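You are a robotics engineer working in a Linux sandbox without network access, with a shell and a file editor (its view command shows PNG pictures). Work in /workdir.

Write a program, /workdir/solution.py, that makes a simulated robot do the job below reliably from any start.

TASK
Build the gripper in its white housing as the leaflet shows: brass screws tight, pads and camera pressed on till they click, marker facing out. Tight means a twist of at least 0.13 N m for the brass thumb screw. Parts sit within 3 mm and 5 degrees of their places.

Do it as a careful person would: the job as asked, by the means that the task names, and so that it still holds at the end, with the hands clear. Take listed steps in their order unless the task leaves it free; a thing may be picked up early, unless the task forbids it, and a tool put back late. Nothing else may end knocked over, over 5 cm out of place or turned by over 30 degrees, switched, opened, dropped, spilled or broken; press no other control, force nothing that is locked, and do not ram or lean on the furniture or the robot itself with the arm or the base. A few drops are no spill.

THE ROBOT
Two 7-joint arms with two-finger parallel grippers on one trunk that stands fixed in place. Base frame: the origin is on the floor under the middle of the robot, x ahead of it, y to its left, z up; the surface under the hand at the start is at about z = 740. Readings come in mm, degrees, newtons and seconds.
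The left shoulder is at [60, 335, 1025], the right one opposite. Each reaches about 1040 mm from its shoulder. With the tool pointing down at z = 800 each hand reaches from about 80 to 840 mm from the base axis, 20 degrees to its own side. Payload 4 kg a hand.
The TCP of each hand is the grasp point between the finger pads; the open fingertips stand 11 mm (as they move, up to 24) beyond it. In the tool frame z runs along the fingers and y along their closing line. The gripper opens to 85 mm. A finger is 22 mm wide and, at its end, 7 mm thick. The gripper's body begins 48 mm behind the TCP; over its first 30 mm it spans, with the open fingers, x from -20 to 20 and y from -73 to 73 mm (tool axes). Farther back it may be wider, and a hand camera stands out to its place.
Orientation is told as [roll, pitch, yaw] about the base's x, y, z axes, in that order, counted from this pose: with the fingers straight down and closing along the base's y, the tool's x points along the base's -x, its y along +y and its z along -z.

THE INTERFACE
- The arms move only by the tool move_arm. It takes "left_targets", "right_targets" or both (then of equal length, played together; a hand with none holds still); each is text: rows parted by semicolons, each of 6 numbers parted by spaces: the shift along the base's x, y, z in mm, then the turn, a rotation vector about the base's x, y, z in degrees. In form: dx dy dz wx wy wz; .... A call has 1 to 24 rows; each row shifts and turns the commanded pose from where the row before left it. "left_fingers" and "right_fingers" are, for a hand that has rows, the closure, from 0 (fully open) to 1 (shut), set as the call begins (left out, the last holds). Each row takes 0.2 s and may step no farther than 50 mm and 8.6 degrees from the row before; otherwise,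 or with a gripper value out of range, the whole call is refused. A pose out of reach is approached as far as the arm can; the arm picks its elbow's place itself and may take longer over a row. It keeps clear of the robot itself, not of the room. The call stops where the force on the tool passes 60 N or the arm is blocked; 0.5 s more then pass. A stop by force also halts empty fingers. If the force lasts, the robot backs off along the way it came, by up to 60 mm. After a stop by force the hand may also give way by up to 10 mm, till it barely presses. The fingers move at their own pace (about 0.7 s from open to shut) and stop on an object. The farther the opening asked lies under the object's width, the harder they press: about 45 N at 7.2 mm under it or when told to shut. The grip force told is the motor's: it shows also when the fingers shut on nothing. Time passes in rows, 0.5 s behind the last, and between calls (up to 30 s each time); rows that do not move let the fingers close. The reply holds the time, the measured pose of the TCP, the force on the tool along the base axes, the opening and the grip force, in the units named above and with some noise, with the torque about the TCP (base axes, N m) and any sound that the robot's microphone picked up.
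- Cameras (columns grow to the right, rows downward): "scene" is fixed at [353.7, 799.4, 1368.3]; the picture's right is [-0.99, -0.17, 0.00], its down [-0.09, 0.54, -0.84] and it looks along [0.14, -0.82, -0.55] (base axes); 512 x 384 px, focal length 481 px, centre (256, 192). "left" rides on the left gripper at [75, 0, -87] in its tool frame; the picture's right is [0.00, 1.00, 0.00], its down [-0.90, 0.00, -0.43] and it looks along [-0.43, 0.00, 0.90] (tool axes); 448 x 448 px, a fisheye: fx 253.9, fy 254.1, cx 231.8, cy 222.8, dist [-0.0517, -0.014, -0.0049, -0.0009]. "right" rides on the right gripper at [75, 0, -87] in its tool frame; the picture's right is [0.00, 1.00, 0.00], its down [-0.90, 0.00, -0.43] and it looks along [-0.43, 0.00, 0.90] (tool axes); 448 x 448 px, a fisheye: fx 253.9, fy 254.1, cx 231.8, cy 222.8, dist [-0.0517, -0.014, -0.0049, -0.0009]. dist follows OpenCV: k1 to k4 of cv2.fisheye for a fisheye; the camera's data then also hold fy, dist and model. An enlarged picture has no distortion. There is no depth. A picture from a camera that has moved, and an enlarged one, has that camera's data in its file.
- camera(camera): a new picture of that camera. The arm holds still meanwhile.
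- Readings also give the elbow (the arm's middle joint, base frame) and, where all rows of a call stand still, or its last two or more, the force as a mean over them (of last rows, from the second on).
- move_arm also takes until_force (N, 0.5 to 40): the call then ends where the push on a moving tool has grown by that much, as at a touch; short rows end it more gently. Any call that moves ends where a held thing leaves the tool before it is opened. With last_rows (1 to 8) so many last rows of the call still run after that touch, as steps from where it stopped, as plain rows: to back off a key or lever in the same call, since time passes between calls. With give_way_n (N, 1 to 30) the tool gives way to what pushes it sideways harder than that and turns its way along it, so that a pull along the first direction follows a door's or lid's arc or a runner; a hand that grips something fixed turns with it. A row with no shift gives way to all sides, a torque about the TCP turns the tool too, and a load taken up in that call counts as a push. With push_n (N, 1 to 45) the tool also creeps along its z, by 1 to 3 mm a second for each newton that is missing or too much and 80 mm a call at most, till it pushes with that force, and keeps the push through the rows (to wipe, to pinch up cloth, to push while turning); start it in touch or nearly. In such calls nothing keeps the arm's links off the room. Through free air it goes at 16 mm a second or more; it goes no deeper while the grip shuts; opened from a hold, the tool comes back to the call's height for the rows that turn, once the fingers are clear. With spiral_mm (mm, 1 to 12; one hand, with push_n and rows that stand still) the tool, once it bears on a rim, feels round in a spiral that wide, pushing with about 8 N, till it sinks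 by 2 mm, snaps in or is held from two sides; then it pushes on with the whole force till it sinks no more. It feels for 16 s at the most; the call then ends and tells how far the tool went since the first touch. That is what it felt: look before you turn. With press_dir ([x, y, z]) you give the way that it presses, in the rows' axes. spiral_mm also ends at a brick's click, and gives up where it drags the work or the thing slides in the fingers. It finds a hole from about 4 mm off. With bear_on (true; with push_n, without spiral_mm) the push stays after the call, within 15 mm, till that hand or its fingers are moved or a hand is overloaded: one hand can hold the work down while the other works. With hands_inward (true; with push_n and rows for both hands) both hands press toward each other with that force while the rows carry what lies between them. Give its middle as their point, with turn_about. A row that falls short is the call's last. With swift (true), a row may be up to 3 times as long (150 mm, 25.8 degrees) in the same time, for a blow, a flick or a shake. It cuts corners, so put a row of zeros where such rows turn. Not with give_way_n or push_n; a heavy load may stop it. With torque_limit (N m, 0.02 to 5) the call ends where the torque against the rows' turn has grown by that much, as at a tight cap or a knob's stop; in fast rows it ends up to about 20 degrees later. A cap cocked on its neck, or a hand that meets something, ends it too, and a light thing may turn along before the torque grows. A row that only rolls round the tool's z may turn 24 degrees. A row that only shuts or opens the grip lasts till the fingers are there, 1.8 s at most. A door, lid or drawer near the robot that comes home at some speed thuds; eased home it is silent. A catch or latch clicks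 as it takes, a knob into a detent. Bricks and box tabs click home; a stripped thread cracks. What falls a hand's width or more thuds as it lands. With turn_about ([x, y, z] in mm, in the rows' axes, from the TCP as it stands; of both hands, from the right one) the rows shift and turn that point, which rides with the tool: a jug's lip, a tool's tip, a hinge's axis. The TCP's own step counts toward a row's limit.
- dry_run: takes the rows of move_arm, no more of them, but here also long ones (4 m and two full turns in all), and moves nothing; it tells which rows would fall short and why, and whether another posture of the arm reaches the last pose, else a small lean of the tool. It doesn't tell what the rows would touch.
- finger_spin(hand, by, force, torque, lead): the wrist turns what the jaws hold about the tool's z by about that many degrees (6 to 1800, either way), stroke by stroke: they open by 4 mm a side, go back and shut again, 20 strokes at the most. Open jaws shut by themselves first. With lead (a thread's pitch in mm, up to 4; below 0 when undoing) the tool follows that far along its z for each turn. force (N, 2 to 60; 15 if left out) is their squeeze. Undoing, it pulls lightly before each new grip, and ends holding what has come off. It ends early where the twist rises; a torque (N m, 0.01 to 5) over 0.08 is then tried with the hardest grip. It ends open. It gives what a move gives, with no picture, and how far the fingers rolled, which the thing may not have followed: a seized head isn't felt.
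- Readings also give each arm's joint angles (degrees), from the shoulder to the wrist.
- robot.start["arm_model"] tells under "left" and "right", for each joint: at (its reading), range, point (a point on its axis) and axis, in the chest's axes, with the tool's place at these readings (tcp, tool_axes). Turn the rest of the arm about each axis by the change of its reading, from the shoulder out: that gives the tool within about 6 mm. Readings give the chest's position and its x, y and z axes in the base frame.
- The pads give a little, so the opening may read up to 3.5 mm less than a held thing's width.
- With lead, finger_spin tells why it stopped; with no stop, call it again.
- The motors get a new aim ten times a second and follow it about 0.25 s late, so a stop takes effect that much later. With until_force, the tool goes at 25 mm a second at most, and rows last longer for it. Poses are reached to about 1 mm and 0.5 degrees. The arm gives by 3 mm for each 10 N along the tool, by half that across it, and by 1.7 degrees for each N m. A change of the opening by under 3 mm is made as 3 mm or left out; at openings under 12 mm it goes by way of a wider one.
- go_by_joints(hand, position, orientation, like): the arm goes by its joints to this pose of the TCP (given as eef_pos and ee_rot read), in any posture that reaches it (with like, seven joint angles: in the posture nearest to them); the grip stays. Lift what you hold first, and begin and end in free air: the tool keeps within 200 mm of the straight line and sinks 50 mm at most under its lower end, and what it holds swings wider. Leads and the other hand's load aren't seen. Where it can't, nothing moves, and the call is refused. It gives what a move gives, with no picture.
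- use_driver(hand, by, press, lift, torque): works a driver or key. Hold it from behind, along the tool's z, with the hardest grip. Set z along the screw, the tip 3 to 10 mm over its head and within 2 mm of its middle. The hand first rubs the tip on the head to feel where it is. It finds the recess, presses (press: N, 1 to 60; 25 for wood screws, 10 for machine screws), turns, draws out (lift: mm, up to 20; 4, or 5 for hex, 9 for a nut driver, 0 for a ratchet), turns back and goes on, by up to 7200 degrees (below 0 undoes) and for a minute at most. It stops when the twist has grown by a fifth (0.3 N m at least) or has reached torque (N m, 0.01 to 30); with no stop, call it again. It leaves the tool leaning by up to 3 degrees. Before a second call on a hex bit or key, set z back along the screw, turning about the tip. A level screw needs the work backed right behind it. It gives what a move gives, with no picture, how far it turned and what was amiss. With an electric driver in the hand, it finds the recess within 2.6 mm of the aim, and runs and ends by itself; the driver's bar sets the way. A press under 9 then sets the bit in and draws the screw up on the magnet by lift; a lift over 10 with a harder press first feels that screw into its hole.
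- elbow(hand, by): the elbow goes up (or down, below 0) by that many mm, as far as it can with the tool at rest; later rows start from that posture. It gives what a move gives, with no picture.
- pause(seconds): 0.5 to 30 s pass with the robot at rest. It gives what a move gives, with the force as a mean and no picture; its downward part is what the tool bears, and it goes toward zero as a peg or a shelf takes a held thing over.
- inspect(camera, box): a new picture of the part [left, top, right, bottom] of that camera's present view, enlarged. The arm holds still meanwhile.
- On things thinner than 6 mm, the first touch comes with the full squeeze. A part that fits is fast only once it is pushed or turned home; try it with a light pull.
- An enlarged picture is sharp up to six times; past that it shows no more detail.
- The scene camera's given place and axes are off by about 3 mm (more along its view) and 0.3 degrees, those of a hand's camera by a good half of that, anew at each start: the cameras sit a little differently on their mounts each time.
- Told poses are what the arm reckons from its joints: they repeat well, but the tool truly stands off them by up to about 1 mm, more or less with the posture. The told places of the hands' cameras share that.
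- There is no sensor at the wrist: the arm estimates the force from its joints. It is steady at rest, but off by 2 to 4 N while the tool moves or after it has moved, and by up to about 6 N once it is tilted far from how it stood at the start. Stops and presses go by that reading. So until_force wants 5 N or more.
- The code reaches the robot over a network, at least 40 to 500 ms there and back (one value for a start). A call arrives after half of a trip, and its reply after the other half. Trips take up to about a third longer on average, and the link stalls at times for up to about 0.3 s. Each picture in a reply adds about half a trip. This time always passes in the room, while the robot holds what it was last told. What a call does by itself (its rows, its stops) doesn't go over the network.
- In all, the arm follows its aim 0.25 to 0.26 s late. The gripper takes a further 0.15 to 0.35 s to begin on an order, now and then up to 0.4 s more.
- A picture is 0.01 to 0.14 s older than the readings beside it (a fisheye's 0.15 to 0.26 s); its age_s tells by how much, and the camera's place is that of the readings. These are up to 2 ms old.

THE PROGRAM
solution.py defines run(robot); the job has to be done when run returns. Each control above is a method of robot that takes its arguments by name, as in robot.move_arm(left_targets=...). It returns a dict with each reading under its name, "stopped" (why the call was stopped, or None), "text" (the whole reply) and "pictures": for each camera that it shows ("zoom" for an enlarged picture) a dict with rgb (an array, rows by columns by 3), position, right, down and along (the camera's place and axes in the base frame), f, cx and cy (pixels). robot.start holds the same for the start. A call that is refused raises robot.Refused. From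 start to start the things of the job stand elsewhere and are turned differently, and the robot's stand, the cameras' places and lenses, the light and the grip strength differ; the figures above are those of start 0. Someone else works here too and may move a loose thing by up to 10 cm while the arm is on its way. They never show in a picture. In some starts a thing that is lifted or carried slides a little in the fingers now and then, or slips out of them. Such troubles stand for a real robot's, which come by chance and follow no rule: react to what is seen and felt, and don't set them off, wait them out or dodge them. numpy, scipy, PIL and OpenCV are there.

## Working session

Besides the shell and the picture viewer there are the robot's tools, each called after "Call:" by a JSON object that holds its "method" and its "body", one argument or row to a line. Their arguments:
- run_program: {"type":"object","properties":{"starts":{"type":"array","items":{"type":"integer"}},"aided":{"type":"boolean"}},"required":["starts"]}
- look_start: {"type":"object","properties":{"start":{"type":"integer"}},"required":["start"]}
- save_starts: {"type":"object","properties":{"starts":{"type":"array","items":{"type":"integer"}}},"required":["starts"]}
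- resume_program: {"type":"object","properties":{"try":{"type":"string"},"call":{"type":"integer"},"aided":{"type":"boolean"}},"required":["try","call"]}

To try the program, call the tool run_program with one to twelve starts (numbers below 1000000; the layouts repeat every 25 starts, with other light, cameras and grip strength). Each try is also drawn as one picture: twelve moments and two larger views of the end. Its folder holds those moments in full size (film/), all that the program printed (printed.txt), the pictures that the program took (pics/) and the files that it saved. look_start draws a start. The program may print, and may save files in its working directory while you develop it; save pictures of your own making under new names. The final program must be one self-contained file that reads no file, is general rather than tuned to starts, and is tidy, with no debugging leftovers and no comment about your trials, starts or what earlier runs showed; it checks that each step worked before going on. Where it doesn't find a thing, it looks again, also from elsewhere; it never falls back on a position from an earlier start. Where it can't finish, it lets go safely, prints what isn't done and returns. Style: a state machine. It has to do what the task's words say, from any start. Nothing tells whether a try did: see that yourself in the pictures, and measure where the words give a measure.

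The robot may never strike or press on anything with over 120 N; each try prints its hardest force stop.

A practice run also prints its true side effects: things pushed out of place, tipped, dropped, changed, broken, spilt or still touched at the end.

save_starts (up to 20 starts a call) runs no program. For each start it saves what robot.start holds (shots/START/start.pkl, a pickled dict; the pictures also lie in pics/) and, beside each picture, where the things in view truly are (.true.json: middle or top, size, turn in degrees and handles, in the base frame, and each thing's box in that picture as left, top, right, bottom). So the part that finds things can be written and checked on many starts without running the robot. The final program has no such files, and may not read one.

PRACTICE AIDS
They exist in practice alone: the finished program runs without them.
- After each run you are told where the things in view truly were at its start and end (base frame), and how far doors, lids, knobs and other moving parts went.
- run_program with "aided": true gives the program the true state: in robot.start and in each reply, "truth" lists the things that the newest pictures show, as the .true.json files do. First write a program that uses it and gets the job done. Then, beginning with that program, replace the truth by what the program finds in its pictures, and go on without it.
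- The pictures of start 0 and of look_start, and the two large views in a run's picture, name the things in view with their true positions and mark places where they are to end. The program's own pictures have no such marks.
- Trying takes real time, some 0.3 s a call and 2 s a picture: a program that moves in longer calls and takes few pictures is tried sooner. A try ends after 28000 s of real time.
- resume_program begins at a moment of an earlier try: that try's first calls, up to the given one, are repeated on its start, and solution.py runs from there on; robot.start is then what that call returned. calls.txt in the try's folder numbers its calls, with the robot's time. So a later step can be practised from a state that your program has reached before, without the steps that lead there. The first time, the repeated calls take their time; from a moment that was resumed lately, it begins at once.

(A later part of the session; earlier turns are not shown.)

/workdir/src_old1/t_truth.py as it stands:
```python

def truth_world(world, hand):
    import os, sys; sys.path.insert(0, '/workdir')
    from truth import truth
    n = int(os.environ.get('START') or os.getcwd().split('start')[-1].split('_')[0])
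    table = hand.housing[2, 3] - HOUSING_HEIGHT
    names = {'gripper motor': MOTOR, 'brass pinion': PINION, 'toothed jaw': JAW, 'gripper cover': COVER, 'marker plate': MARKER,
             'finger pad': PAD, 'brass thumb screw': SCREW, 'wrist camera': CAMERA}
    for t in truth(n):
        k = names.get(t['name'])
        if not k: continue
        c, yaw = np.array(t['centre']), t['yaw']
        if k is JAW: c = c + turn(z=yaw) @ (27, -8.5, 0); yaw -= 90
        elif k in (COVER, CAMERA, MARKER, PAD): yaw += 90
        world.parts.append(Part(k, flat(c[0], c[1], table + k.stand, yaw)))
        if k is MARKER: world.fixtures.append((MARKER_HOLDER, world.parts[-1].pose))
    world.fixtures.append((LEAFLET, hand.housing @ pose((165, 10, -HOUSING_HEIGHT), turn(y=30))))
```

```bash
cd /workdir; cat src/e_world.py src/f_calib.py src/g_search.py
```

```text
# ----------------------------------------------------------------------------------------------
# The parts of the kit, how they are gripped and where they go; all in the housing's frame.
# ----------------------------------------------------------------------------------------------

@dataclass(frozen=True, eq=False)
class Kind:
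    name: str
    shape: Shape
    period: float           # it looks the same after this turn about its z; 0 if it is round
    ways: tuple             # (yaw of the tool, width) for each way to grip it
    grip_z: float           # the middle of the grip
    tip_z: float            # the fingertips stay above this
    seats: tuple            # (x, y, z, yaw)
    mouth: float            # the height of its origin when it begins to go in
    slack: float            # this far above its seat it is past all that could catch it
    stand: float = 0.0      # how high above the mat it is laid out
    slides: tuple = (0, -4, 4, -7, 7)    # how far from its middle it may be gripped
    lean: float = 35.0      # how far the tool may lean about the closing line

    @property
    def height(self):
        return self.shape.skin[:, 2].max()

    def alike(self, T):
        """All poses that show the part as T does."""
        return [T @ flat(0, 0, 0, yaw) for yaw in np.arange(0, 360, self.period or 15)]


def all_round(width):
    return tuple((yaw, width) for yaw in range(0, 360, 15))


def across_y(width):
    return (0, width), (180, width)


def across_x(width):
    return (90, width), (270, width)


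MOTOR = Kind("motor", motor_shape(), 90, across_x(8) + across_y(8), 43, 34.5,
             ((0, 0, FLOOR - 32, 0),), mouth=FLOOR, slack=5, lean=28)
PINION = Kind("pinion", pinion_shape(), 30, all_round(16), 17, 12,
              ((0, 0, FLOOR, 0),), mouth=6.5, slack=2.5, lean=28)
JAW = Kind("jaw", jaw_shape(), 360, across_y(8), 54, 42,
           ((0, POST_Y, FLOOR, 0), (0, -POST_Y, FLOOR, 180)), mouth=0, slack=2.5)
COVER = Kind("cover", cover_shape(), 180, across_x(58), 3, 0.4,
             ((0, 0, 0, 0),), mouth=POST_TOP, slack=1.6, stand=12, slides=(0, -20, 20, -65, 65), lean=14)
SCREW = Kind("screw", screw_shape(), 0, all_round(18), 21, 14,
             ((0, SCREW_Y, -1, 0), (0, -SCREW_Y, -1, 0)), mouth=5, slack=3, lean=28)
PAD = Kind("pad", pad_shape(), 180, across_x(22.5) + across_y(14.5), 15, 7,
           ((0, POST_Y, 37.5, 0), (0, -POST_Y, 37.5, 0)), mouth=POST_TOP, slack=6, slides=(0, -5, 5, -10, 10))
CAMERA = Kind("camera", camera_shape(), 180, across_y(42), 19, 12,
              ((TRAY_X, 0, -12.5, 0),), mouth=-8, slack=3)
MARKER = Kind("marker plate", marker_shape(), 360, across_x(8), 55, 48,
              ((SLOT_X, 0, -34.5, 0),), mouth=-24, slack=3, stand=4, lean=28)
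ORDER = (MOTOR, PINION, JAW, JAW, COVER, SCREW, SCREW, PAD, PAD, CAMERA, MARKER)
LEAST_ROOM = 1.8
HOUSING, LEAFLET, MARKER_HOLDER = housing_shape(), leaflet_shape(), marker_holder_shape()
ORIGIN = np.eye(4)


@dataclass(frozen=True)
class Fallen:
    """What it takes to pick up a part that no longer stands as it was laid out."""
    turns: tuple            # (about x, about y) for each way it may lie
    faces: tuple            # (yaw, width, half length, bottom, top) for each pair of faces to grip
    rim: float              # in its seat, all that is round it lies lower than this


FALLEN = {
    MOTOR: Fallen(((0, 90),), ((0, 8, 0, 33.5, 48),), 33),
    PINION: Fallen(((0, 90), (0, 180)), ((0, 16, 0, 11, 20), (0, 28, 0, 0, 10)), 11),
    JAW: Fallen(((180, -73), (-90, 0), (90, 67)), ((0, 8, 8, 12, 64), (90, 16, 4, 12, 64)), 34),
    COVER: Fallen((), ((90, 58, 20, 0, 5),), -0.5),
    SCREW: Fallen(((0, 65), (0, 90), (0, 180)), ((0, 18, 0, 16, 25.5),), 7.5),
    PAD: Fallen(((0, 90), (90, 0), (0, 180)), ((0, 14.5, 11, 0, 22), (90, 22.5, 7, 0, 22)), 0),
    CAMERA: Fallen(((0, 90), (90, 0), (0, 180)), ((0, 42, 11, 0, 25), (90, 22, 21, 0, 25)), 7),
    MARKER: Fallen(((0, 90), (0, -90)), ((0, 46, 4, 0, 60), (90, 8, 23, 20, 60)), 42),
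}


def lying(kind, rotation, level=TABLE):
    """The pose in which the part, so turned, rests at this level with its middle over the origin."""
    T = pose(-rotation @ kind.shape.middle, rotation)
    return raised(T, level - kind.shape.heights(T).min())


def ways_to_lie(kind, level=TABLE):
    return [lying(kind, turn(*angles), level) for angles in ((0, 0), *FALLEN[kind].turns)]


@dataclass(eq=False)
class Part:
    kind: Kind
    pose: np.ndarray
    seated: bool = False
    fast: bool = False      # seated, tightened or pressed home where it needs that, and checked
    examined: bool = False  # seen from all sides since it last moved
    failed: list = field(default_factory=list)      # plans that went wrong

    @property
    def middle(self):
        return apply(self.pose, self.kind.shape.middle)

    @property
    def solids(self):
        return placed(self.kind.shape.solids, self.pose)


@dataclass
class Plan:
    hand: Hand
    grip: np.ndarray        # the tool's pose in the part's frame
    width: float
    goal: np.ndarray        # where the part goes: a seat, or a place on the mat for a change of grip
    cost: float
    detour: float = 0.0     # how far to the side the hand comes down, to get under an overhang

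    @property
    def open_to_take(self):
        return min(self.width + 11, FULL_OPENING)

    @property
    def open_to_leave(self):
        return self.width + 7


def on_table(kind, T):
    return kind.shape.heights(T).min() < TABLE + 20


def upright(kind, T):
    """Whether the part stands so that one of its usual grips will do."""
    return tilt_of(T) < 20 and T[2, 3] + kind.tip_z > TABLE + 3


def clear_height(kind, T):
    """The height of the part's origin at which it hovers over this pose."""
    return max(kind.mouth, 0) + 18 if tilt_of(T) < 20 and not on_table(kind, T) else T[2, 3] + 22


@functools.lru_cache(maxsize=None)
def grips(kind):
    """The usual ways of holding the part: the tool's poses in the part's frame, the widths and the costs."""
    found = []
    leans = [k * lean for lean in (3.5, 7, 10.5, 14, 21, 28, 35, 45) if lean <= kind.lean for k in SIDES]
    for (yaw, width), slide, lean in itertools.product(kind.ways, kind.slides, [0] + leans):
        rotation = turn(z=yaw) @ turn(y=lean) @ DOWN
        angle = np.radians(abs(lean))
        beyond = (kind.grip_z - kind.tip_z - 11 * np.sin(angle)) / np.cos(angle)
        middle = turn(z=yaw) @ (slide, 0, kind.grip_z)
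        found.append((pose(middle + (beyond - tip_reach(width)) * rotation[:, 2], rotation), width,
                      abs(lean) / 7 + (lean / 14) ** 2 + 3 * abs(slide) / max(kind.slides)))
    return tuple(np.array(column) for column in zip(*found))


@functools.lru_cache(maxsize=None)
def slanted_grips(kind, floors):
    """The same for a part that is turned on its way; each floor (up, level) is one that it rests on, in its frame."""
    found = []
    for (yaw, width, half, bottom, top), flip in itertools.product(FALLEN[kind].faces, (0, 180)):
        face = (grid((half, 1.5), (0, 1), ((top - bottom) / 2, 1)) + (top + bottom) / 2 * UP) @ turn(z=yaw).T
        widest = np.abs(kind.shape.skin @ turn(z=yaw)[:, 1]).max()
        bounds = np.array(floors + (((*UP, bottom),) if widest > width / 2 + 1 else ()))
        skin = gripper_skin(round(min(width + 11, FULL_OPENING)))
        for lean in range(-180, 180, 5):
            rotation = turn(z=yaw + flip) @ turn(y=lean) @ DOWN
            leans = angle_between(np.array(floors)[:, :3], -rotation[:, 2])
            if leans.max() > 60:
                continue
            places = face.mean(axis=0) + grid((35, 1), (0, 1), (40, 1)) @ rotation.T
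            lowest = (skin @ rotation.T @ bounds[:, :3].T - np.where(skin[:, 2:] > -30, 1.5, 8)).min(axis=0)
            places = places[(places @ bounds[:, :3].T + lowest > bounds[:, 3]).all(axis=1)]
            local = (face - places[:, None]) @ rotation[:, ::2] - (0, tip_reach(width) - 15)
            touched = (np.abs(local) < (10, 14)).all(axis=2)[..., None]
            count = np.maximum(touched.sum(axis=1), 1)
            centre = (local * touched).sum(axis=1) / count
            spread = np.sqrt((((local - centre[:, None]) ** 2 * touched).sum(axis=1) / count).sum(axis=1))
            off_centre = np.linalg.norm(centre - (0, 6), axis=1) + np.linalg.norm(centre - local.mean(axis=1), axis=1)
            costs = np.where(spread > 1.5, 8 / np.maximum(spread, 1) + off_centre / 20, np.inf)
            if np.isfinite(costs).any():
                found.append((pose(places[costs.argmin()], rotation), width, costs.min() + np.sum(leans / 20 + (leans / 30) ** 2)))
    return tuple(np.array(column) for column in zip(*found))


def grips_for(kind, start, goal):
    if upright(kind, start) and upright(kind, goal):
        return grips(kind)
    floors = [(*T[2, :3], kind.shape.heights(T).min() - T[2, 3]) if on_table(kind, T) or tilt_of(T) > 20
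              else (*UP, FALLEN[kind].rim) for T in (start, goal)]
    return slanted_grips(kind, tuple(map(tuple, np.round(floors, 2))))


def way_out(take, detour, height):
    """Poses from the grip on a loose part, first aside between the fingers' planes and then up."""
    aside = nudged(take, shift(*(detour * unit(take[:2, 0])), 2))
    return ([aside] if detour else []) + [raised(aside, height)]


class World:
    """What is known of the things on the table."""

    def __init__(self):
        self.parts, self.fixtures = [], {HOUSING: ORIGIN}
        self.mat = MatMap()

    def solids(self, *without):
        return joined([placed(shape.solids, T) for shape, T in self.fixtures.items() if shape not in without]
                      + [part.solids for part in self.parts if part not in without])

    def loose(self, kind):
        return [part for part in self.parts if part.kind is kind and not part.seated]

    def seated(self, kind):
        return [part for part in self.parts if part.kind is kind and part.seated]

    def missing(self):
        kinds = list(ORDER)
        for part in self.parts:
            kinds.remove(part.kind)
        return kinds

    def free_seats(self, kind):
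        seats = [flat(*seat) for seat in kind.seats]
        seats = [T for T in seats if all(norm(T[:2, 3] - part.pose[:2, 3]) > 20 for part in self.seated(kind))]
        return [T for seat in seats for T in kind.alike(seat)]

    def room_to_take(self, part, plan, solids):
        """How clear the hand stays on its way to the part, and the detour that this needs."""
        take, skin = part.pose @ plan.grip, gripper_skin(round(plan.open_to_take))
        if not on_table(part.kind, part.pose):
            skin = gripper_skin(round(plan.open_to_leave))
            return min(gap(apply(raised(take, height), skin), solids) for height in (0, 20, 50)) + LEAST_ROOM, 0.0
        at_grip = gap(apply(take, skin), solids)
        if at_grip < LEAST_ROOM:
            return at_grip, 0.0
        load = apply(inv(plan.grip), part.kind.shape.skin)
        for detour in np.sign(take[:2, 0] @ take[:2, 3]) * np.array([0, 12, 24, 40]):
            way = [way_out(take, detour, height)[-1] for height in (0, 12, 25, 40, 60, 80)]
            way.append(way_out(take, detour / 2, 0)[-1])
            room = min(gap(apply(T, skin), solids) for T in way)
            if room > min(at_grip - 0.5, 6) and all(gap(apply(T, load), HOUSING.solids) > 2.5 for T in way[1:-1]):
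                return min(room, at_grip), detour
        return 0.0, 0.0

    def clutter(self, take, opening):
        """The share of the fingertips that would come down low where no bare mat was seen."""
        points = apply(take, gripper_skin(round(opening)))
        low = points[points[:, 2] < TABLE + 17]
        return 1 - self.mat.bare(low).mean() if len(low) else 0.0

    def plan(self, part, hands, goals):
        """The cheapest way to take the part to one of the goals without a change of grip, or None."""
        options = grips_for(part.kind, part.pose, goals[0])
        if not options:
            return None
        poses, widths, costs = options
        take, above = part.pose @ poses, pose(UP) - ORIGIN
        leave = np.array(goals)[:, None] @ poses
        lifts = np.array([clear_height(part.kind, T) - T[2, 3] + 7 for T in goals])[:, None, None, None]
        totals = np.array([costs + np.maximum(hand.strain(take), hand.strain(take + 45 * above))
                           + np.maximum(hand.strain(leave), hand.strain(leave + lifts * above)) for hand in hands])
        for failed in part.failed:
            alike = (poses[:, :3, :3] * failed.grip[:3, :3]).sum(axis=(1, 2)) > 2.85
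            totals[[hand is failed.hand for hand in hands]] += 4 * alike
        solids = self.solids(part)
        best, rooms = None, {}
        for h, s, g in zip(*np.unravel_index(np.argsort(totals, axis=None), totals.shape)):
            if totals[h, s, g] >= (best.cost if best else np.inf):
                break
            plan = Plan(hands[h], poses[g], widths[g], goals[s], totals[h, s, g])
            if g not in rooms:
                rooms[g] = *self.room_to_take(part, plan, solids), self.clutter(take[g], plan.open_to_take)
            room, plan.detour, clutter = rooms[g]
            plan.cost += max(10 - room, 0) ** 2 / 10 + abs(plan.detour) / 10 + 3 * clutter
            if room >= LEAST_ROOM and (not best or plan.cost < best.cost):
                skin = apply(leave[s, g], gripper_skin(round(plan.open_to_leave)))
                room = min(gap(skin + height * UP, solids) for height in (0, 20, 50))
                plan.cost += max(3 - room, 0)
                if room > 0.2 and (not best or plan.cost < best.cost):
                    best = plan
        return best

    def free_spots(self, part):
        """Places on the bare mat with room all round the part, those between the robot and the housing first."""
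        spots = grid((100, 25), (250, 25), (0, 1)) + (-140, 0, TABLE)
        round_it = table_grid(part.kind.shape.radius + 15, 4)
        round_it = round_it[np.linalg.norm(round_it, axis=1) < part.kind.shape.radius + 15]
        solids = self.solids(part)
        spots = [spot for spot in spots if self.mat.bare(spot + round_it).mean() > 0.97
                 and min(gap(spot + round_it + height * UP, solids) for height in (5, 45)) > 15]
        return sorted((spot[:2] for spot in spots), key=lambda spot: norm(spot - (-140, 0)))

    def plan_relay(self, part, hands):
        """A way to set the part down where another grip, or the other hand, can take it to its seat."""
        others = World()
        others.parts, others.fixtures, others.mat = [p for p in self.parts if p is not part], self.fixtures, self.mat
        kind, seats, best = part.kind, self.free_seats(part.kind), None
        for k, spot in enumerate(self.free_spots(part)[:24:2]):
            for rest, yaw in itertools.product(ways_to_lie(kind), np.arange(0, 360, 30)):
                if tilt_of(rest) > min(tilt_of(part.pose) + 30, 120):
                    continue
                first = self.plan(part, hands, [flat(*spot, 0, yaw) @ rest])
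                second = first and others.plan(Part(kind, first.goal), hands, seats)
                if second:
                    first.cost += second.cost + 12 * (kind is SCREW and upright(kind, rest))
                    best = first if not best or first.cost < best.cost else best
            if best and (best.cost < 6 + tilt_of(part.pose) / 5 or k > 3):
                break
        return best

    def place_to_put(self, part, hand, in_hand):
        """Where the held part can be set down just as it is held, or None."""
        rest, skin = lying(part.kind, (hand.tool @ in_hand)[:3, :3]), gripper_skin(round(hand.opening + 8))
        for spot, yaw in itertools.product(self.free_spots(part), (0, -30, 30, -60, 60, -90, 90)):
            goal = flat(*spot, 0, yaw) @ rest
            tool = goal @ inv(in_hand)
            if np.isfinite(hand.strain(np.array([tool, raised(tool, 30)]))).all() and gap(apply(tool, skin), self.solids(part)) > 12:
                return goal

    def route(self, hand, goal, held=None, in_hand=None, opening=None):
        """Poses to the goal: up, across at the least height that is clear, and down."""
        solids = self.solids(held)
        skin = gripper_skin(round(max(hand.opening, opening or 0)))
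        if held:
            skin = np.r_[skin, apply(in_hand, held.kind.shape.skin)]
        step = 25.0 if held else 45.0
        start = hand.aim
        straight = hand.between(start, goal, 8.0)
        if len(straight) < 12 and all(gap(apply(T, skin), solids) > 9 for T in [start] + straight):
            return hand.between(start, goal, step)
        for rise in range(0, 260, 15):
            height = max(start[2, 3], goal[2, 3]) + rise
            up, over = (hand.within_reach(raised(T, height - T[2, 3])) for T in (start, goal))
            across = [apply(T, skin) for T in [up] + hand.between(up, over, 12.0)]
            if all(points[:, 2].min() > TABLE + 25 and gap(points, solids) > 11 for points in across):
                poses = []
                for A, B in ((start, up), (up, over), (over, goal)):
                    if norm(step_between(A, B)) > 0.01:
                        poses += hand.between(A, B, step) + [B, B]
                return poses[:-2] or [goal]
        raise Trouble("there is no clear way to the goal")

    def travel(self, hand, goal, held=None, in_hand=None, opening=None):
        hand.follow(self.route(hand, goal, held, in_hand, opening), opening)
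# ----------------------------------------------------------------------------------------------
# Finding the housing, and with it how each camera truly sits on its hand.
# ----------------------------------------------------------------------------------------------

WORK_AREA = ((630, 0), (630, 170), (630, -170), (480, 0), (480, 250), (480, -250))
MAT_HEIGHT = 740.0
HOUSING_CORNERS = np.array(list(itertools.product(span(29), span(82), (0, -20))), float)


def find_housing(hand):
    """Looks down on the work area, from one place after another."""
    height = MAT_HEIGHT - TABLE
    for x, y in WORK_AREA:
        point = np.array([x, y, height])
        hand.go(hand.vantage(point, 380), 45.0)
        view = hand.look(point, 230)
        scans = [scan(view, HOUSING, [flat(*blob, yaw) for yaw in range(-20, 21, 4)], table_grid(40, 2.5), grain=2)
                 for blob in blobs(view, LIGHT, height, 40)]
        fits = [fit(view, HOUSING, T, T, (5, 5, 5, 0.5, 0.5, 3), reach=4)
                for _, T in sorted(scans, key=lambda result: -result[0])[:4]]
        best = max(fits, key=lambda found: found.support * min(found.count, 150), default=None)
        if best and best.support > 0.78 and best.count > 120:
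            return best.pose
    raise Trouble("the housing is nowhere in sight")


def calibrate(hand, housing):
    """Sets the hand's camera mount and its own reckoning of the housing, from views all round."""
    sightings = []
    for winding, lean in ((180, 13), (250, 0), (300, 22), (180, 32), (60, 22), (110, 0)):
        hand.go(hand.vantage(housing[:3, 3], 235, winding, lean), 45.0)
        view = hand.look(apply(housing, HOUSING_CORNERS), 14)
        _, T = scan(view, HOUSING, [housing], grid((10, 1), (10, 1), (0, 1)), grain=1)
        T = fit(view, HOUSING, T, T, (5, 5, 5, 1, 1, 1), reach=3).pose
        found = fit(view, HOUSING, T, T, (5, 5, 5, 1, 1, 1), reach=1)
        if found.support > 0.7:
            sightings.append((view.tool, apply(inv(view.camera) @ found.pose, HOUSING_CORNERS)))
    if len(sightings) < 4:
        raise Trouble(f"the {hand.side} camera does not show the housing well")

    def misses(steps):
        mount, T = nudged(hand.told_mount, steps[:6]), nudged(housing, steps[6:])
        rows = [steps[:6] / (2, 2, 2, 0.25, 0.25, 0.25), nudged(housing, steps[6:])[:2, 2] / np.radians(0.1)]
        for tool, seen in sightings:
            reckoned = apply(inv(tool @ mount) @ T, HOUSING_CORNERS)
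            rows.append((reckoned[:, :2] / reckoned[:, 2:] * seen[:, 2:] - seen[:, :2]).ravel() / 0.4)
        return np.concatenate(rows)

    solution = least_squares(misses, np.zeros(12))
    hand.mount = nudged(hand.told_mount, solution.x[:6])
    hand.adopt(nudged(housing, solution.x[6:]))
    D('mount', solution.x[:6], 'rms', 0.4 * np.sqrt(np.mean(solution.fun[8:] ** 2)), 'housing', hand.frame[:3, 3], yaw_of(hand.frame), tilt_of(hand.frame))


# ----------------------------------------------------------------------------------------------
# Searching pictures of the table for the leaflet and the loose parts.
# ----------------------------------------------------------------------------------------------

KIT_AREA, HOUSING_TOP = np.array([[(-400, -400), (260, 400)], [(-45, -90), (60, 90)]])
# The colour of the patch that gives a part away, where on the part it is, and how long.
CLUES = {MOTOR: (LIGHT, (0, 0, 32), 28), PINION: (BRASS, (0, 0, 14), 24), JAW: (LIGHT, (-19, -27, 10), 62),
         COVER: (DARK, (0, 0, 5), 150), SCREW: (BRASS, (0, 0, 24), 18), PAD: (ORANGE, (0, 0, 16), 22),
         CAMERA: (DARK, (0, 0, 18), 42), MARKER: (LIGHT, (0, 0, 50), 56)}


def good_merit(kind):
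    """The marker plate's plain outline fits other things rather well, so more is asked of it."""
    return 0.76 if kind is MARKER else 0.66


def leeway(kind, T):
    """How far a part that rests at about T may be from there."""
    if tilt_of(T) > 1 and kind is not SCREW:
        return 3, 3, 0.6, 2, 2, 5
    return 3, 3, 0.15, 0.05, 0.05, 5 if kind.period or tilt_of(T) > 1 else 0.05


def find_leaflet(mat):
    """Its lower edge is where a stretch of the right width hides the mat from every view."""
    along = np.linspace(-LEAFLET_HALF + 6, LEAFLET_HALF - 6, 18)
    inside = [(5, y, 0) for y in along] + [(x, y, 0) for x in (12, 22, 32) for y in along[[0, -1]]]
    outside = [(-5, y, 0) for y in along] + [(x, y * 1.06, 0) for x in (6, 14, 22) for y in along[[0, -1]]]
    shifts = grid((90, 2), (200, 4), (0, 1)) + (180, 0, TABLE)
    best = 0.0, None
    for yaw in range(-16, 17):
        bare, hid = (mat.bare(shifts[:, None] + points @ turn(z=yaw).T).mean(axis=1) for points in (outside, inside))
        k = (bare - hid).argmax()
        if bare[k] - hid[k] > best[0]:
            best = bare[k] - hid[k], pose(shifts[k], turn(y=LEAFLET_LEAN, z=yaw))
    D('leaflet', best[0], best[1][:3, 3], yaw_of(best[1]))
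    return best[1] if best[0] > 0.6 else None


def hunches(view, kind, rest, solids):
    """Poses at which the kind of part may be in this view, lying as 'rest' does."""
    colour, spot, length = CLUES[kind]
    period = kind.period
    if tilt_of(rest) > 1:
        colour, spot, length = DARK if kind is MOTOR else colour, kind.shape.middle, 1.8 * kind.shape.radius
        period = 360 if tilt_of(rest) < 179 else period
    spot = apply(rest, spot)
    turns = np.arange(0, period or 1, min(300 / length, period / 5) or 1)
    area = KIT_AREA if on_table(kind, rest) else HOUSING_TOP
    for blob in blobs(view, colour, spot[2], min(length, 30 + length / 5)):
        if (area[0] < blob[:2]).all() and (blob[:2] < area[1]).all() and view.shows(blob[None], solids)[0]:
            starts = [flat(*(blob - turn(z=yaw) @ spot), yaw) @ rest for yaw in turns]
            score, T = scan(view, kind.shape, starts, table_grid(0.45 * length, 1 + length / 100), solids, grain=1.0)
            if score > 0.6:
                yield T


def merit(view, kind, T, solids):
    """How well the view bears out the part at about T, and the pose that it fits there."""
    found = fit(view, kind.shape, T, T, leeway(kind, T), solids, reach=2.0)
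    score, _ = scan(view, kind.shape, [found.pose], table_grid(0), solids)
    return (score + found.support) / 2, found.pose


def verdict(views, kind, T, solids):
    """The same over all the views that show the place, and how well the outline matches; None if none does."""
    views = [view for view in views if view.shows(apply(T, kind.shape.skin), solids).mean() > 0.7]
    if views:
        worths, poses = zip(*(merit(view, kind, T, solids) for view in views))
        outline = np.mean([outline_match(view, kind.shape, T, solids) for view, T in zip(views, poses)])
        return (max(worths) + np.median(worths)) / 2, poses[np.argmax(worths)], outline


def find_parts(world, views, fallen=False):
    """Adds the missing parts that the views show; the plainer shapes come later and take what is left."""
    for kind in dict.fromkeys(world.missing()):
        rests = [flat(0, 0, TABLE + kind.stand)]
        if fallen:
            rests += ways_to_lie(kind)[0 if kind.stand else 1:] + ways_to_lie(kind, 5 * len(world.seated(COVER)))
        solids, tried, candidates = world.solids(MARKER_HOLDER if kind is MARKER else None), [], []
        for view, rest in itertools.product(views, rests):
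            for T in hunches(view, kind, rest, solids):
                if all(norm(step_between(A, B) / (3, 3, 3, 7, 7, 7)) > 1 for A in kind.alike(T) for B in tried):
                    tried.append(T)
                    candidates.append(verdict(views, kind, merit(view, kind, T, solids)[1], solids))
        for worth, T, outline in sorted(filter(None, candidates), key=lambda one: -one[0] - fallen * one[2]):
            core = apply(T, 0.6 * kind.shape.skin + 0.4 * kind.shape.middle)
            clear = gap(np.r_[core, apply(T, kind.shape.skin)], world.solids(MARKER_HOLDER)) > -1
            D('cand', kind.name, worth, outline, T[:3, 3], tilt_of(T), yaw_of(T), clear, kind in world.missing())
            if (worth > good_merit(kind) or fallen and worth + outline > 1.4) and clear and kind in world.missing():
                world.parts.append(Part(kind, T))
                if kind is MARKER and abs(T[2, 3] - rests[0][2, 3]) < 1.5 and upright(kind, T):
                    world.fixtures[MARKER_HOLDER] = T


def print_is_on_front(view, T, solids):
    """Whether the marker plate at T has its print on its -x face; a print has a black frame inside a white rim."""
    face = np.sign(apply(inv(T), view.eye)[0])
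    sides = [(k, along) for k in SIDES for along in np.linspace(-0.6, 0.6, 9)] + [(along, 1) for along in (-0.5, 0, 0.5)]
    frame, rim = (apply(T, [(4.2 * face, size * y, MARKER_MIDDLE + size * z) for y, z in sides])
                  for size in (MARKER_HALF - 2.5, MARKER_HALF + 2.5))
    seen = view.shows(frame, solids) & view.shows(rim, solids)
    if seen.sum() < 8:
        raise Trouble("the marker plate's face is not in sight")
    frame, rim = (view.smooth[tuple(np.round(view.project(points[seen])).astype(int).T[::-1])].mean(axis=1)
                  for points in (frame, rim))
    D('print', face, np.median(frame / rim))
    return (np.median(frame / rim) < 0.6) == (face < 0)
```

```bash
cd /workdir; cat src/h_job.py; cat src/t_truth.py
```

```text
# ----------------------------------------------------------------------------------------------
# The job, as a state machine: each state is a method that returns the next state.
# ----------------------------------------------------------------------------------------------

TILES = [(x, y) for y, xs in ((230, (-200, -45, 110)), (80, (110, -45, -200))) for x in xs]
ANCHORS = {PINION: MOTOR, SCREW: COVER, PAD: JAW}
MOST_TROUBLES = 25
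STROKE = 110.0
SCREW_HOME = -5.5


def corners(shape, T):
    return apply(T, list(itertools.product(*zip(shape.skin.min(axis=0), shape.skin.max(axis=0)))))


def sight(view, part, others):
    """The part's pose near where it is thought to be, and how well the view bears it out (about 0 to 2)."""
    kind = part.kind
    yaws = range(-8, 9, 2) if leeway(kind, part.pose)[5] > 1 else [0]
    starts = [nudged(part.pose, (0, 0, 0, 0, 0, yaw)) for yaw in yaws]
    score, T = scan(view, kind.shape, starts, table_grid(7, 0.5), others, grain=0.4)
    found = fit(view, kind.shape, T, T, leeway(kind, T), others, reach=1.0)
    D('sight', score, found.support, found.count, step_between(part.pose, found.pose))
    SHOW(view, [(kind.shape, found.pose)], others)
    return found, score + found.support


def headroom(part, tool, opening):
    """How far the tool has to rise for its fingertips to stand above the part."""
    return part.kind.shape.heights(part.pose).max() - apply(tool, gripper_skin(round(opening)))[:, 2].min()


def stray(kind, A, B):
    """The farthest that any point of the part lies apart in these two poses."""
    return np.linalg.norm(apply(A, kind.shape.skin) - apply(B, kind.shape.skin), axis=1).max()


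class Job:
    def __init__(self, robot):
        self.robot = robot
        self.hands = [Hand(robot, "right"), Hand(robot, "left")]
        self.hand = self.hands[0]
        self.world = World()
        self.part = self.plan = None
        self.in_hand = None         # the held part's pose in the tool's frame
        self.goal = None            # the plan's goal, as the latest look has corrected it
        self.last_seen = None       # where a part that has gone astray was last known to be
        self.surveys = self.troubles = self.tries = 0
        self.given_up = False

    def run(self, state=None):
        state = state or self.prepare
        while state:
            ON_STATE(self, state)
            try:
                state = state()
            except (Trouble, self.robot.Refused) as trouble:
                self.complain(trouble)
                state = {self.prepare: self.give_up, self.give_up: None}.get(state, self.recover)
            if self.troubles > MOST_TROUBLES and not self.given_up:
                state = self.give_up

    def complain(self, trouble):
        print(trouble)
        self.troubles += 1

    # Getting to know the table

    def prepare(self):
        for hand in self.hands:
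            hand.go_home_by_joints()
        housing = find_housing(self.hands[0])
        for hand in self.hands:
            calibrate(hand, housing)
            hand.go(hand.home, 45.0)
        return self.survey

    def use(self, hand):
        """One hand works at a time, and the other waits at its home."""
        for other in self.hands:
            if other is not hand and norm(step_between(other.aim, other.home)) > 10:
                self.world.travel(other, other.home)
        self.hand = hand
        return hand

    def look_at(self, point, distance, margin, winding=180, lean=13):
        """A view from the nearer hand, from that distance or as much farther as there is room."""
        hand = self.use(min(self.hands, key=lambda one: norm(point - one.shoulder) - 60 * (one is self.hand)))
        skin, solids = gripper_skin(FULL_OPENING), self.world.solids()
        for distance in range(distance, distance + 200, 20):
            goal = hand.vantage(point, distance, winding, lean)
            if np.isfinite(hand.strain(goal)) and gap(apply(goal, skin), solids) > 20:
                break
        else:
            goal = hand.vantage(point, 330)
        self.world.travel(hand, goal, opening=FULL_OPENING)
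        return hand.look(point, margin)

    def look_down(self, x, y, winding):
        view = self.look_at(np.array([min(x, 130), y, TABLE + 18]), 310, 125, winding)
        self.world.mat.add(view)
        return view

    def survey(self):
        """Looks over the whole table, each time from other places."""
        if self.surveys == 4:
            print("not found:", ", ".join(kind.name for kind in self.world.missing()))
            return self.give_up
        winding, stretch = ((180, 1.0), (240, 1.25), (120, 1.1), (180, 0.8))[self.surveys]
        self.surveys += 1
        views = [self.look_down(x * stretch, side * y * stretch, winding) for side in SIDES for x, y in TILES]
        if LEAFLET not in self.world.fixtures and (leaflet := find_leaflet(self.world.mat)) is not None:
            self.world.fixtures[LEAFLET] = leaflet
        self.review(views, fallen=self.surveys > 1)
        return self.choose

    def review(self, views, fallen):
        """Forgets the loose parts that the views show to be gone, and adds the missing ones that they show."""
        for part in [part for part in self.world.parts if not part.seated]:
            seen = verdict(views, part.kind, part.pose, self.world.solids(part))
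            if seen and seen[0] < good_merit(part.kind) - 0.08 and seen[2] < 0.6:
                D('gone', part.kind.name, seen[0])
                self.world.parts.remove(part)
        find_parts(self.world, views, fallen)
        SHOW_WORLD(self)

    def search(self):
        """Looks for a part round the place where it was last known to be."""
        x, y = self.last_seen[:2]
        self.last_seen, count, views = None, len(self.world.missing()), []
        for dx, dy, winding in ((0, 0, 180), (-70, 0, 240), (0, 90, 120), (0, -90, 240), (70, 0, 120)):
            views.append(self.look_down(x + dx, y + dy, winding))
            if len(views) > 1:
                self.review(views, fallen=True)
                if len(self.world.missing()) < count:
                    break
        return self.choose

    def examine(self):
        """Looks at a part from close by and from all sides, to tell how it lies."""
        part, world = self.part, self.world
        views = [self.look_at(part.middle, 190, part.kind.shape.radius + 22, winding, lean)
                 for winding, lean in ((300, 20), (180, 45), (60, 20), (180, -10))]
        state = self.lose(part.middle)
        known = list(world.parts)
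        find_parts(world, views, fallen=True)
        SHOW_WORLD(self, views)
        for found in world.parts[len(known):]:
            found.examined, found.failed, state = True, part.failed, self.choose
        return state

    def lose(self, where):
        self.world.parts.remove(self.part)
        self.part, self.in_hand, self.last_seen = None, None, where
        return self.search

    # Fetching a part

    def choose(self):
        """The next part by the leaflet, and the hand and the grip for it."""
        world = self.world
        done = sum(part.fast for part in world.parts)
        if done == len(ORDER):
            return self.finish
        kind = ORDER[done]
        if not world.loose(kind):
            return self.survey
        for self.part in world.loose(kind):
            if tilt_of(self.part.pose) > 1 and not self.part.examined:
                return self.examine
        for planner in (lambda part: world.plan(part, self.hands, world.free_seats(kind)),
                        lambda part: world.plan_relay(part, self.hands)):
            options = [(plan, part) for part in world.loose(kind) if (plan := planner(part))]
            if options:
                self.plan, self.part = min(options, key=lambda option: option[0].cost)
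                D('plan', kind.name, self.plan.hand.side, self.plan.cost, self.plan.detour, self.plan.goal[:3, 3], yaw_of(self.plan.goal), 'lean', 180 - tilt_of(self.plan.grip))
                return self.approach
        print(f"there is no way to take the {kind.name} to its place")
        return self.give_up

    def hover(self, tool, back, height, aside=(0,), opening=None):
        """Goes to a pose above this one from which the camera shows what lies under the fingers."""
        hand, solids = self.hand, self.world.solids()
        skin = gripper_skin(round(opening or hand.opening))
        for rise, side in itertools.product(range(height, height + 120, 10), aside):
            wanted = nudged(tool, shift(*(side * unit(tool[:2, 1]) - back * unit(tool[:2, 0])), rise))
            goal = hand.within_reach(wanted)
            if gap(apply(goal, skin), solids) > 12 and (len(aside) == 1 or norm(goal - wanted) < 15):
                return self.world.travel(hand, goal, opening=opening)
        raise Trouble("there is no room for a close look")

    def print_faces_out(self, T, tool):
        front = -75 * np.sign(tool[:2, 1] @ T[:2, 0])
        self.hover(tool, 35, 70, aside=(front, -front))
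        view = self.hand.look(corners(MARKER.shape, T), 6)
        return print_is_on_front(view, T, self.world.solids(self.part))

    def approach(self):
        """Looks at the part from close by; someone may have moved it."""
        part, plan, kind = self.part, self.plan, self.part.kind
        hand = self.use(plan.hand)
        self.hover(part.pose @ plan.grip, 35, 50, opening=plan.open_to_take)
        found, worth = sight(hand.look(corners(kind.shape, part.pose), 14), part, self.world.solids(part))
        if worth < 0.8:
            self.complain(f"the {kind.name} is not where it was")
            return self.lose(part.middle)
        if worth < 1.35 and not part.examined:
            self.complain(f"the {kind.name} does not look as it should")
            return self.examine
        moved = stray(kind, part.pose, found.pose)
        part.pose = found.pose
        if kind is MARKER and tilt_of(part.pose) < 20 and not self.print_faces_out(part.pose, part.pose @ plan.grip):
            part.pose = part.pose @ flat(0, 0, 0, 180)
            self.complain("the marker's print is on its other face")
            return self.choose
        return self.grasp if moved < 4 else self.choose

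    def grasp(self):
        hand, part, plan, kind = self.hand, self.part, self.plan, self.part.kind
        take, others = part.pose @ plan.grip, self.world.solids(part)
        opening = plan.open_to_take if on_table(kind, part.pose) else plan.open_to_leave
        *aside, above = way_out(take, plan.detour, headroom(part, take, opening) + 6)
        self.world.travel(hand, above, opening=opening)
        found, worth = sight(hand.look(corners(kind.shape, part.pose), 14), part, others)
        if found.count > 40 and (worth < 0.8 or worth > 1.3 and stray(kind, part.pose, found.pose) > 4):
            hand.rise(30)
            self.complain(f"the {kind.name} has been moved")
            return self.lose(part.middle)
        for goal in aside + [take]:
            hand.go(goal, 4.0, until_force=7)
        hand.set_opening(0)
        part.examined = False
        if not self.grips_part():
            raise Trouble(f"the {kind.name} is not between the fingers")
        view = hand.look(corners(kind.shape, part.pose), 4)
        found = fit(view, kind.shape, part.pose, part.pose, (1, 1, 0.15, 0.3, 0.3, 2), others, reach=1.2)
        self.in_hand, self.tries = inv(view.tool) @ found.pose, 0
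        D('gripped', hand.opening, hand.squeeze, found.support, found.count, step_between(part.pose, found.pose))
        SHOW(view, [(kind.shape, found.pose)], others)
        return self.carry

    def grips_part(self):
        return abs(self.hand.opening - self.plan.width + 1) < 3

    def tool_for(self, T, height=None):
        """The tool pose that puts the held part at T, or straight above it."""
        return (T if height is None else raised(T, height - T[2, 3])) @ inv(self.in_hand)

    @property
    def held(self):
        return self.hand.tool @ self.in_hand

    def carry(self):
        hand, part, plan = self.hand, self.part, self.plan
        for goal in way_out(hand.aim, plan.detour, max(clear_height(part.kind, part.pose) - part.pose[2, 3], 10)):
            hand.go(goal, 6.0)
        self.world.travel(hand, self.tool_for(plan.goal, clear_height(part.kind, plan.goal)), part, self.in_hand)
        return self.align

    # Putting it in

    def follow_slide(self):
        """Looks at the part in the fingers, and takes into account how it has slid: mostly straight down."""
        hand, kind = self.hand, self.part.kind
        view = hand.look(corners(kind.shape, self.held), 8)
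        before, axes = view.tool @ self.in_hand, view.tool[:3, :3]
        spin = 3 if self.plan.width < 20 and kind in (MOTOR, PINION) else 0.1
        _, T = scan(view, kind.shape, [before], grid((0, 1), (0, 1), (6, 0.25)) - 3 * UP, grain=0.3)
        found = max((fit(view, kind.shape, start, before, (0.02, 0.02, 3, 0.05, 0.05, spin), reach=0.8)
                     for start in (before, T)), key=lambda one: one.support)
        starts = [view.tool @ pose(rotation=turn(y=angle)) @ self.in_hand for angle in np.arange(-15, 15.1, 1.5)]
        _, T = scan(view, kind.shape, starts, grid((8, 0.5), (0, 1), (8, 0.5)) @ axes.T, grain=0.3)
        free = fit(view, kind.shape, T, before, (3, 0.4, 3, 0.4, 3, 0.6), axes=axes, reach=1.0)
        D('in hand', found.support, found.count, step_between(before, found.pose)[[2, 5]], 'free', free.support, step_between(self.in_hand, inv(view.tool) @ free.pose))
        if free.support > found.support + 0.15 and (kind.shape.radius > 25 or found.support < 0.28):
            found = free
        SHOW(view, [(kind.shape, found.pose)])
        self.in_hand = inv(view.tool) @ found.pose
        return stray(kind, before, found.pose)

    def sight_seat(self, T, anchor, load=NOTHING):
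        """The pose T, corrected by a look at what it sits on: the seated part 'anchor', or else the housing."""
        kind = self.part.kind
        view = self.hand.look((*T[:2, 3], kind.mouth if kind is PAD else min(kind.mouth, 0)), 45)
        shape, place = (anchor.kind.shape, anchor.pose) if anchor else (HOUSING, ORIGIN)
        others = joined([load, self.world.solids(self.part, anchor or HOUSING)])
        found = fit(view, shape, place, place, (0.7, 0.7, 0.1, 0.03, 0.03, 0.2), others, reach=1.2)
        D('anchor', found.support, found.count, step_between(place, found.pose)[[0, 1, 5]])
        SHOW(view, [(shape, found.pose)], others)
        return found.pose @ inv(place) @ T if found.count > 35 and found.support > 0.55 else T

    def align(self):
        """Checks how the part lies in the fingers, and where its seat is from here."""
        hand, plan, kind = self.hand, self.plan, self.part.kind
        hand.rest()
        if not self.grips_part():
            raise Trouble(f"the {kind.name} has slipped")
        if self.follow_slide() > 3:
            hand.go(self.tool_for(plan.goal, clear_height(kind, plan.goal)), 5.0)
        self.goal = plan.goal
        if on_table(kind, plan.goal):
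            return self.set_down
        anchor = min(self.world.seated(ANCHORS.get(kind)), default=None,
                     key=lambda other: norm(other.pose[:2, 3] - plan.goal[:2, 3]))
        self.goal = self.sight_seat(plan.goal, anchor, placed(kind.shape.solids, self.held))
        return self.insert

    def shortfall(self):
        return self.held[2, 3] - self.goal[2, 3]

    def insert(self):
        """Lowers the part into its seat; where it catches, feels round for the way in."""
        hand, kind = self.hand, self.part.kind
        hand.snapped = False
        hand.go(self.tool_for(self.goal, kind.mouth + 3), 5.0, until_force=7)
        hand.lower(self.shortfall() + 3)
        D('lowered', step_between(self.goal, self.held), hand.force)
        if kind is PAD and kind.slack < self.shortfall() < kind.mouth - self.goal[2, 3] - 2:
            hand.lower(self.shortfall() + 5, force=12)
            D('pushed on', step_between(self.goal, self.held), hand.force)
        while (before := self.shortfall()) > kind.slack:
            hand.push(10, spiral_mm=3)
            D('felt', step_between(self.goal, self.held), hand.force)
            if self.shortfall() > max(before - 1.5, kind.slack):
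                raise Trouble(f"the {kind.name} does not go in")
        return self.release

    def set_down(self):
        self.hand.go(self.tool_for(self.goal, self.goal[2, 3] + 6), 4.0, until_force=7)
        self.hand.lower(9)
        return self.release

    def release(self):
        hand, part, plan = self.hand, self.part, self.plan
        part.pose, part.seated, self.in_hand = plan.goal, not on_table(part.kind, plan.goal), None
        pressing = hand.force[2] > 7
        hand.set_opening(plan.open_to_leave)
        if pressing:
            hand.ease_off()
        hand.rise(headroom(part, hand.aim, hand.opening) + 12)
        if not part.seated:
            return self.choose
        if 180 - tilt_of(plan.grip) > part.kind.lean + 1:
            self.plan = self.world.plan(part, self.hands, [part.pose]) or plan
        return self.check

    def check(self):
        """Looks whether the part sits in its place."""
        hand, part, kind = self.use(self.plan.hand), self.part, self.part.kind
        self.hover(part.pose @ self.plan.grip, 25, 45)
        view = hand.look(corners(kind.shape, part.pose), 14)
        others = self.world.solids(part)
        found, worth = sight(view, part, others)
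        off = step_between(part.pose, found.pose)
        if worth < 1.05:
            self.complain(f"the {kind.name} is not seen in its place")
            return self.lose(part.middle)
        if norm(off[:2]) > 2.4 or (kind.period > 30 and abs(off[5]) > 4.5):
            _, T = scan(view, kind.shape, [part.pose], grid((1, 0.5), (1, 0.5), (8, 0.5)) + 8 * UP, others, grain=0.4)
            high = fit(view, kind.shape, T, T, (1, 1, 1, 2, 2, 3), others, reach=1.2)
            part.pose, part.seated = max(found, high, key=lambda one: one.support).pose, False
            self.complain(f"the {kind.name} sits badly")
            return self.choose
        if kind is MARKER and not self.print_faces_out(part.pose, part.pose @ self.plan.grip):
            part.pose, part.seated = part.pose @ flat(0, 0, 0, 180), False
            self.complain("the marker faces inward")
            return self.choose
        if kind is SCREW:
            return self.tighten
        if kind in (PAD, CAMERA) and not hand.snapped:
            return self.press
        part.fast = True
        return self.choose

    # Making it fast

    def touch_top(self, rotation, opening):
        """Sets the fingertips down on the seated part, and tells at what height they touch it."""
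        hand, part = self.hand, self.part
        tip = (-11 * np.clip(rotation[2, 0] / 0.05, -1, 1), 0, tip_reach(opening))
        top = pose(part.pose[:3, 3] + part.kind.height * UP - rotation @ tip, rotation)
        self.world.travel(hand, raised(top, 14))
        hand.set_opening(opening)
        hand.go(raised(top, 7), 5.0)
        hand.lower(16)
        return apply(hand.tool, tip)[2]

    def press(self):
        """Presses with the fingertips, on the camera to either side of its lenses, until the part clicks."""
        hand, part, kind = self.hand, self.part, self.part.kind
        top = self.touch_top((part.pose @ self.plan.grip)[:3, :3], 35 if kind is CAMERA else 0)
        D('touched', top - part.pose[2, 3] - kind.height)
        for force in (20, 28, 36):
            hand.push(force)
            D('pushed', force, hand.snapped)
            if hand.snapped:
                break
        hand.ease_off()
        hand.rise(12)
        if not hand.snapped:
            raise Trouble(f"the {kind.name} has not clicked")
        return self.check

    def tighten(self):
        """Runs the screw down in strokes that stay clear of the jaw's post, and tries the twist."""
        part = self.part
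        middles = [pose((*part.pose[:2, 3], 11.5 + tip_reach(18)), tool_rotation(yaw)) for yaw in (90, 270)]
        options = [(hand, [T @ flat(0, 0, 0, k * STROKE / 2) for k in SIDES]) for hand in self.hands for T in middles]
        hand, (start, end) = min(options, key=lambda option: option[0].strain(np.array(option[1])).max())
        if np.isinf(hand.strain(np.array([start, end])).max()):
            print("the screw can't be reached from straight above")
            return self.give_up
        self.use(hand)
        self.world.travel(hand, hand.within_reach(raised(start, 24)), opening=27)
        hand.go(start, 4.0, until_force=7)
        forward = np.array([0, 0, -1.0, 0, 0, -STROKE]) / 5
        for strokes in (22, 3, 3, 4, 6):
            log = []
            for _ in range(strokes):
                hand.play([STILL] * 4 + [forward] * 5, 0)
                log.append('%.1f' % hand.opening)
                if abs(hand.opening - 17.5) > 2.5:
                    raise Trouble("the screw's head is not between the fingers")
                hand.play([STILL] * 4 + [-forward] * 5, 25)
            hand.go(start @ flat(0, 0, 0, 30))
            reply = hand.call("finger_spin", hand=hand.side, by=40, force=60, torque=0.14)
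            D('strokes', ' '.join(log), step_between(start, hand.tool)[:3])
            hand.aim = hand.tool.copy()
            hand.go(start, opening=25)
            if "twist" in reply["text"]:
                break
        else:
            raise Trouble("the screw does not get tight")
        hand.rise(24)
        top = self.touch_top(start[:3, :3], 0)
        hand.rise(12)
        D('screw down', top - SCREW.height)
        if top > SCREW_HOME + SCREW.height + 2.5:
            raise Trouble("the screw is not all the way down")
        part.pose, part.fast = raised(part.pose, SCREW_HOME - part.pose[2, 3]), True
        return self.choose

    # When a step has gone wrong, and at the end

    def get_clear(self):
        hand = self.hand
        hand.rest()
        if hand.force[2] > 7:
            hand.ease_off()
        hand.aim = hand.tool.copy()

    def lift_held(self):
        self.hand.rise(np.clip(clear_height(self.part.kind, self.plan.goal) - self.held[2, 3], 10, 75))

    def recover(self):
        """Backs off from whatever went wrong, and picks the job up again from what the hand has."""
        hand, part, plan = self.hand, self.part, self.plan
        self.get_clear()
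        self.tries += 1
        if self.in_hand is not None and self.grips_part():
            self.lift_held()
            if self.tries % 3 == 0 and (place := self.world.place_to_put(part, hand, self.in_hand)) is not None:
                part.failed.append(plan)
                plan.goal = place
            self.world.travel(hand, self.tool_for(plan.goal, clear_height(part.kind, plan.goal)), part, self.in_hand)
            return self.align
        if self.in_hand is not None:
            where = apply(self.held, part.kind.shape.middle)
            if norm(self.held[:2, 3] - plan.goal[:2, 3]) < 6:
                return self.release
            hand.rise(30)
            return self.lose(where)
        if hand.squeeze > 2:
            hand.set_opening(hand.opening + 8)
        hand.rise(40)
        if part and plan and not part.seated:
            part.failed.append(plan)
        return self.check if part and part.seated and not part.fast else self.choose

    def give_up(self):
        """Puts down what is held, draws the hands back and tells what is left to do."""
        self.given_up = True
        done = sum(part.fast for part in self.world.parts)
        print("not done:", ", ".join(kind.name for kind in ORDER[done:]))
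        hand = self.hand
        self.get_clear()
        if self.in_hand is not None and self.grips_part():
            self.lift_held()
            if (place := self.world.place_to_put(self.part, hand, self.in_hand)) is not None:
                self.world.travel(hand, raised(self.tool_for(place), 12), self.part, self.in_hand)
            hand.lower(self.part.kind.shape.heights(self.held).min() - TABLE + 3)
        hand.set_opening(min(hand.opening + 8, FULL_OPENING))
        hand.rise(50)
        return self.finish if self.surveys else None

    def finish(self):
        for hand in self.hands:
            self.world.travel(hand, hand.home)


def run(robot):
    Job(robot).run()


def truth_parts(frame, n=None):
    import os, sys; sys.path.insert(0, '/workdir')
    from truth import truth
    n = int(os.environ.get('START') or os.getcwd().split('start')[-1].split('_')[0]) if n is None else n
    names = {'gripper motor': MOTOR, 'brass pinion': PINION, 'toothed jaw': JAW, 'gripper cover': COVER, 'marker plate': MARKER,
             'finger pad': PAD, 'brass thumb screw': SCREW, 'wrist camera': CAMERA}
    out = []
    for t in truth(n):
        k = names.get(t['name'])
        if not k: continue
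        c, yaw = np.array(t['centre']), t['yaw']
        if k is JAW: c = c + turn(z=yaw) @ (27, -8.5, 0); yaw -= 90
        elif k in (COVER, CAMERA, MARKER, PAD): yaw += 90
        T = inv(frame) @ flat(c[0], c[1], 740, yaw)
        out.append(Part(k, flat(T[0, 3], T[1, 3], TABLE + k.stand, yaw_of(T))))
    return out
```

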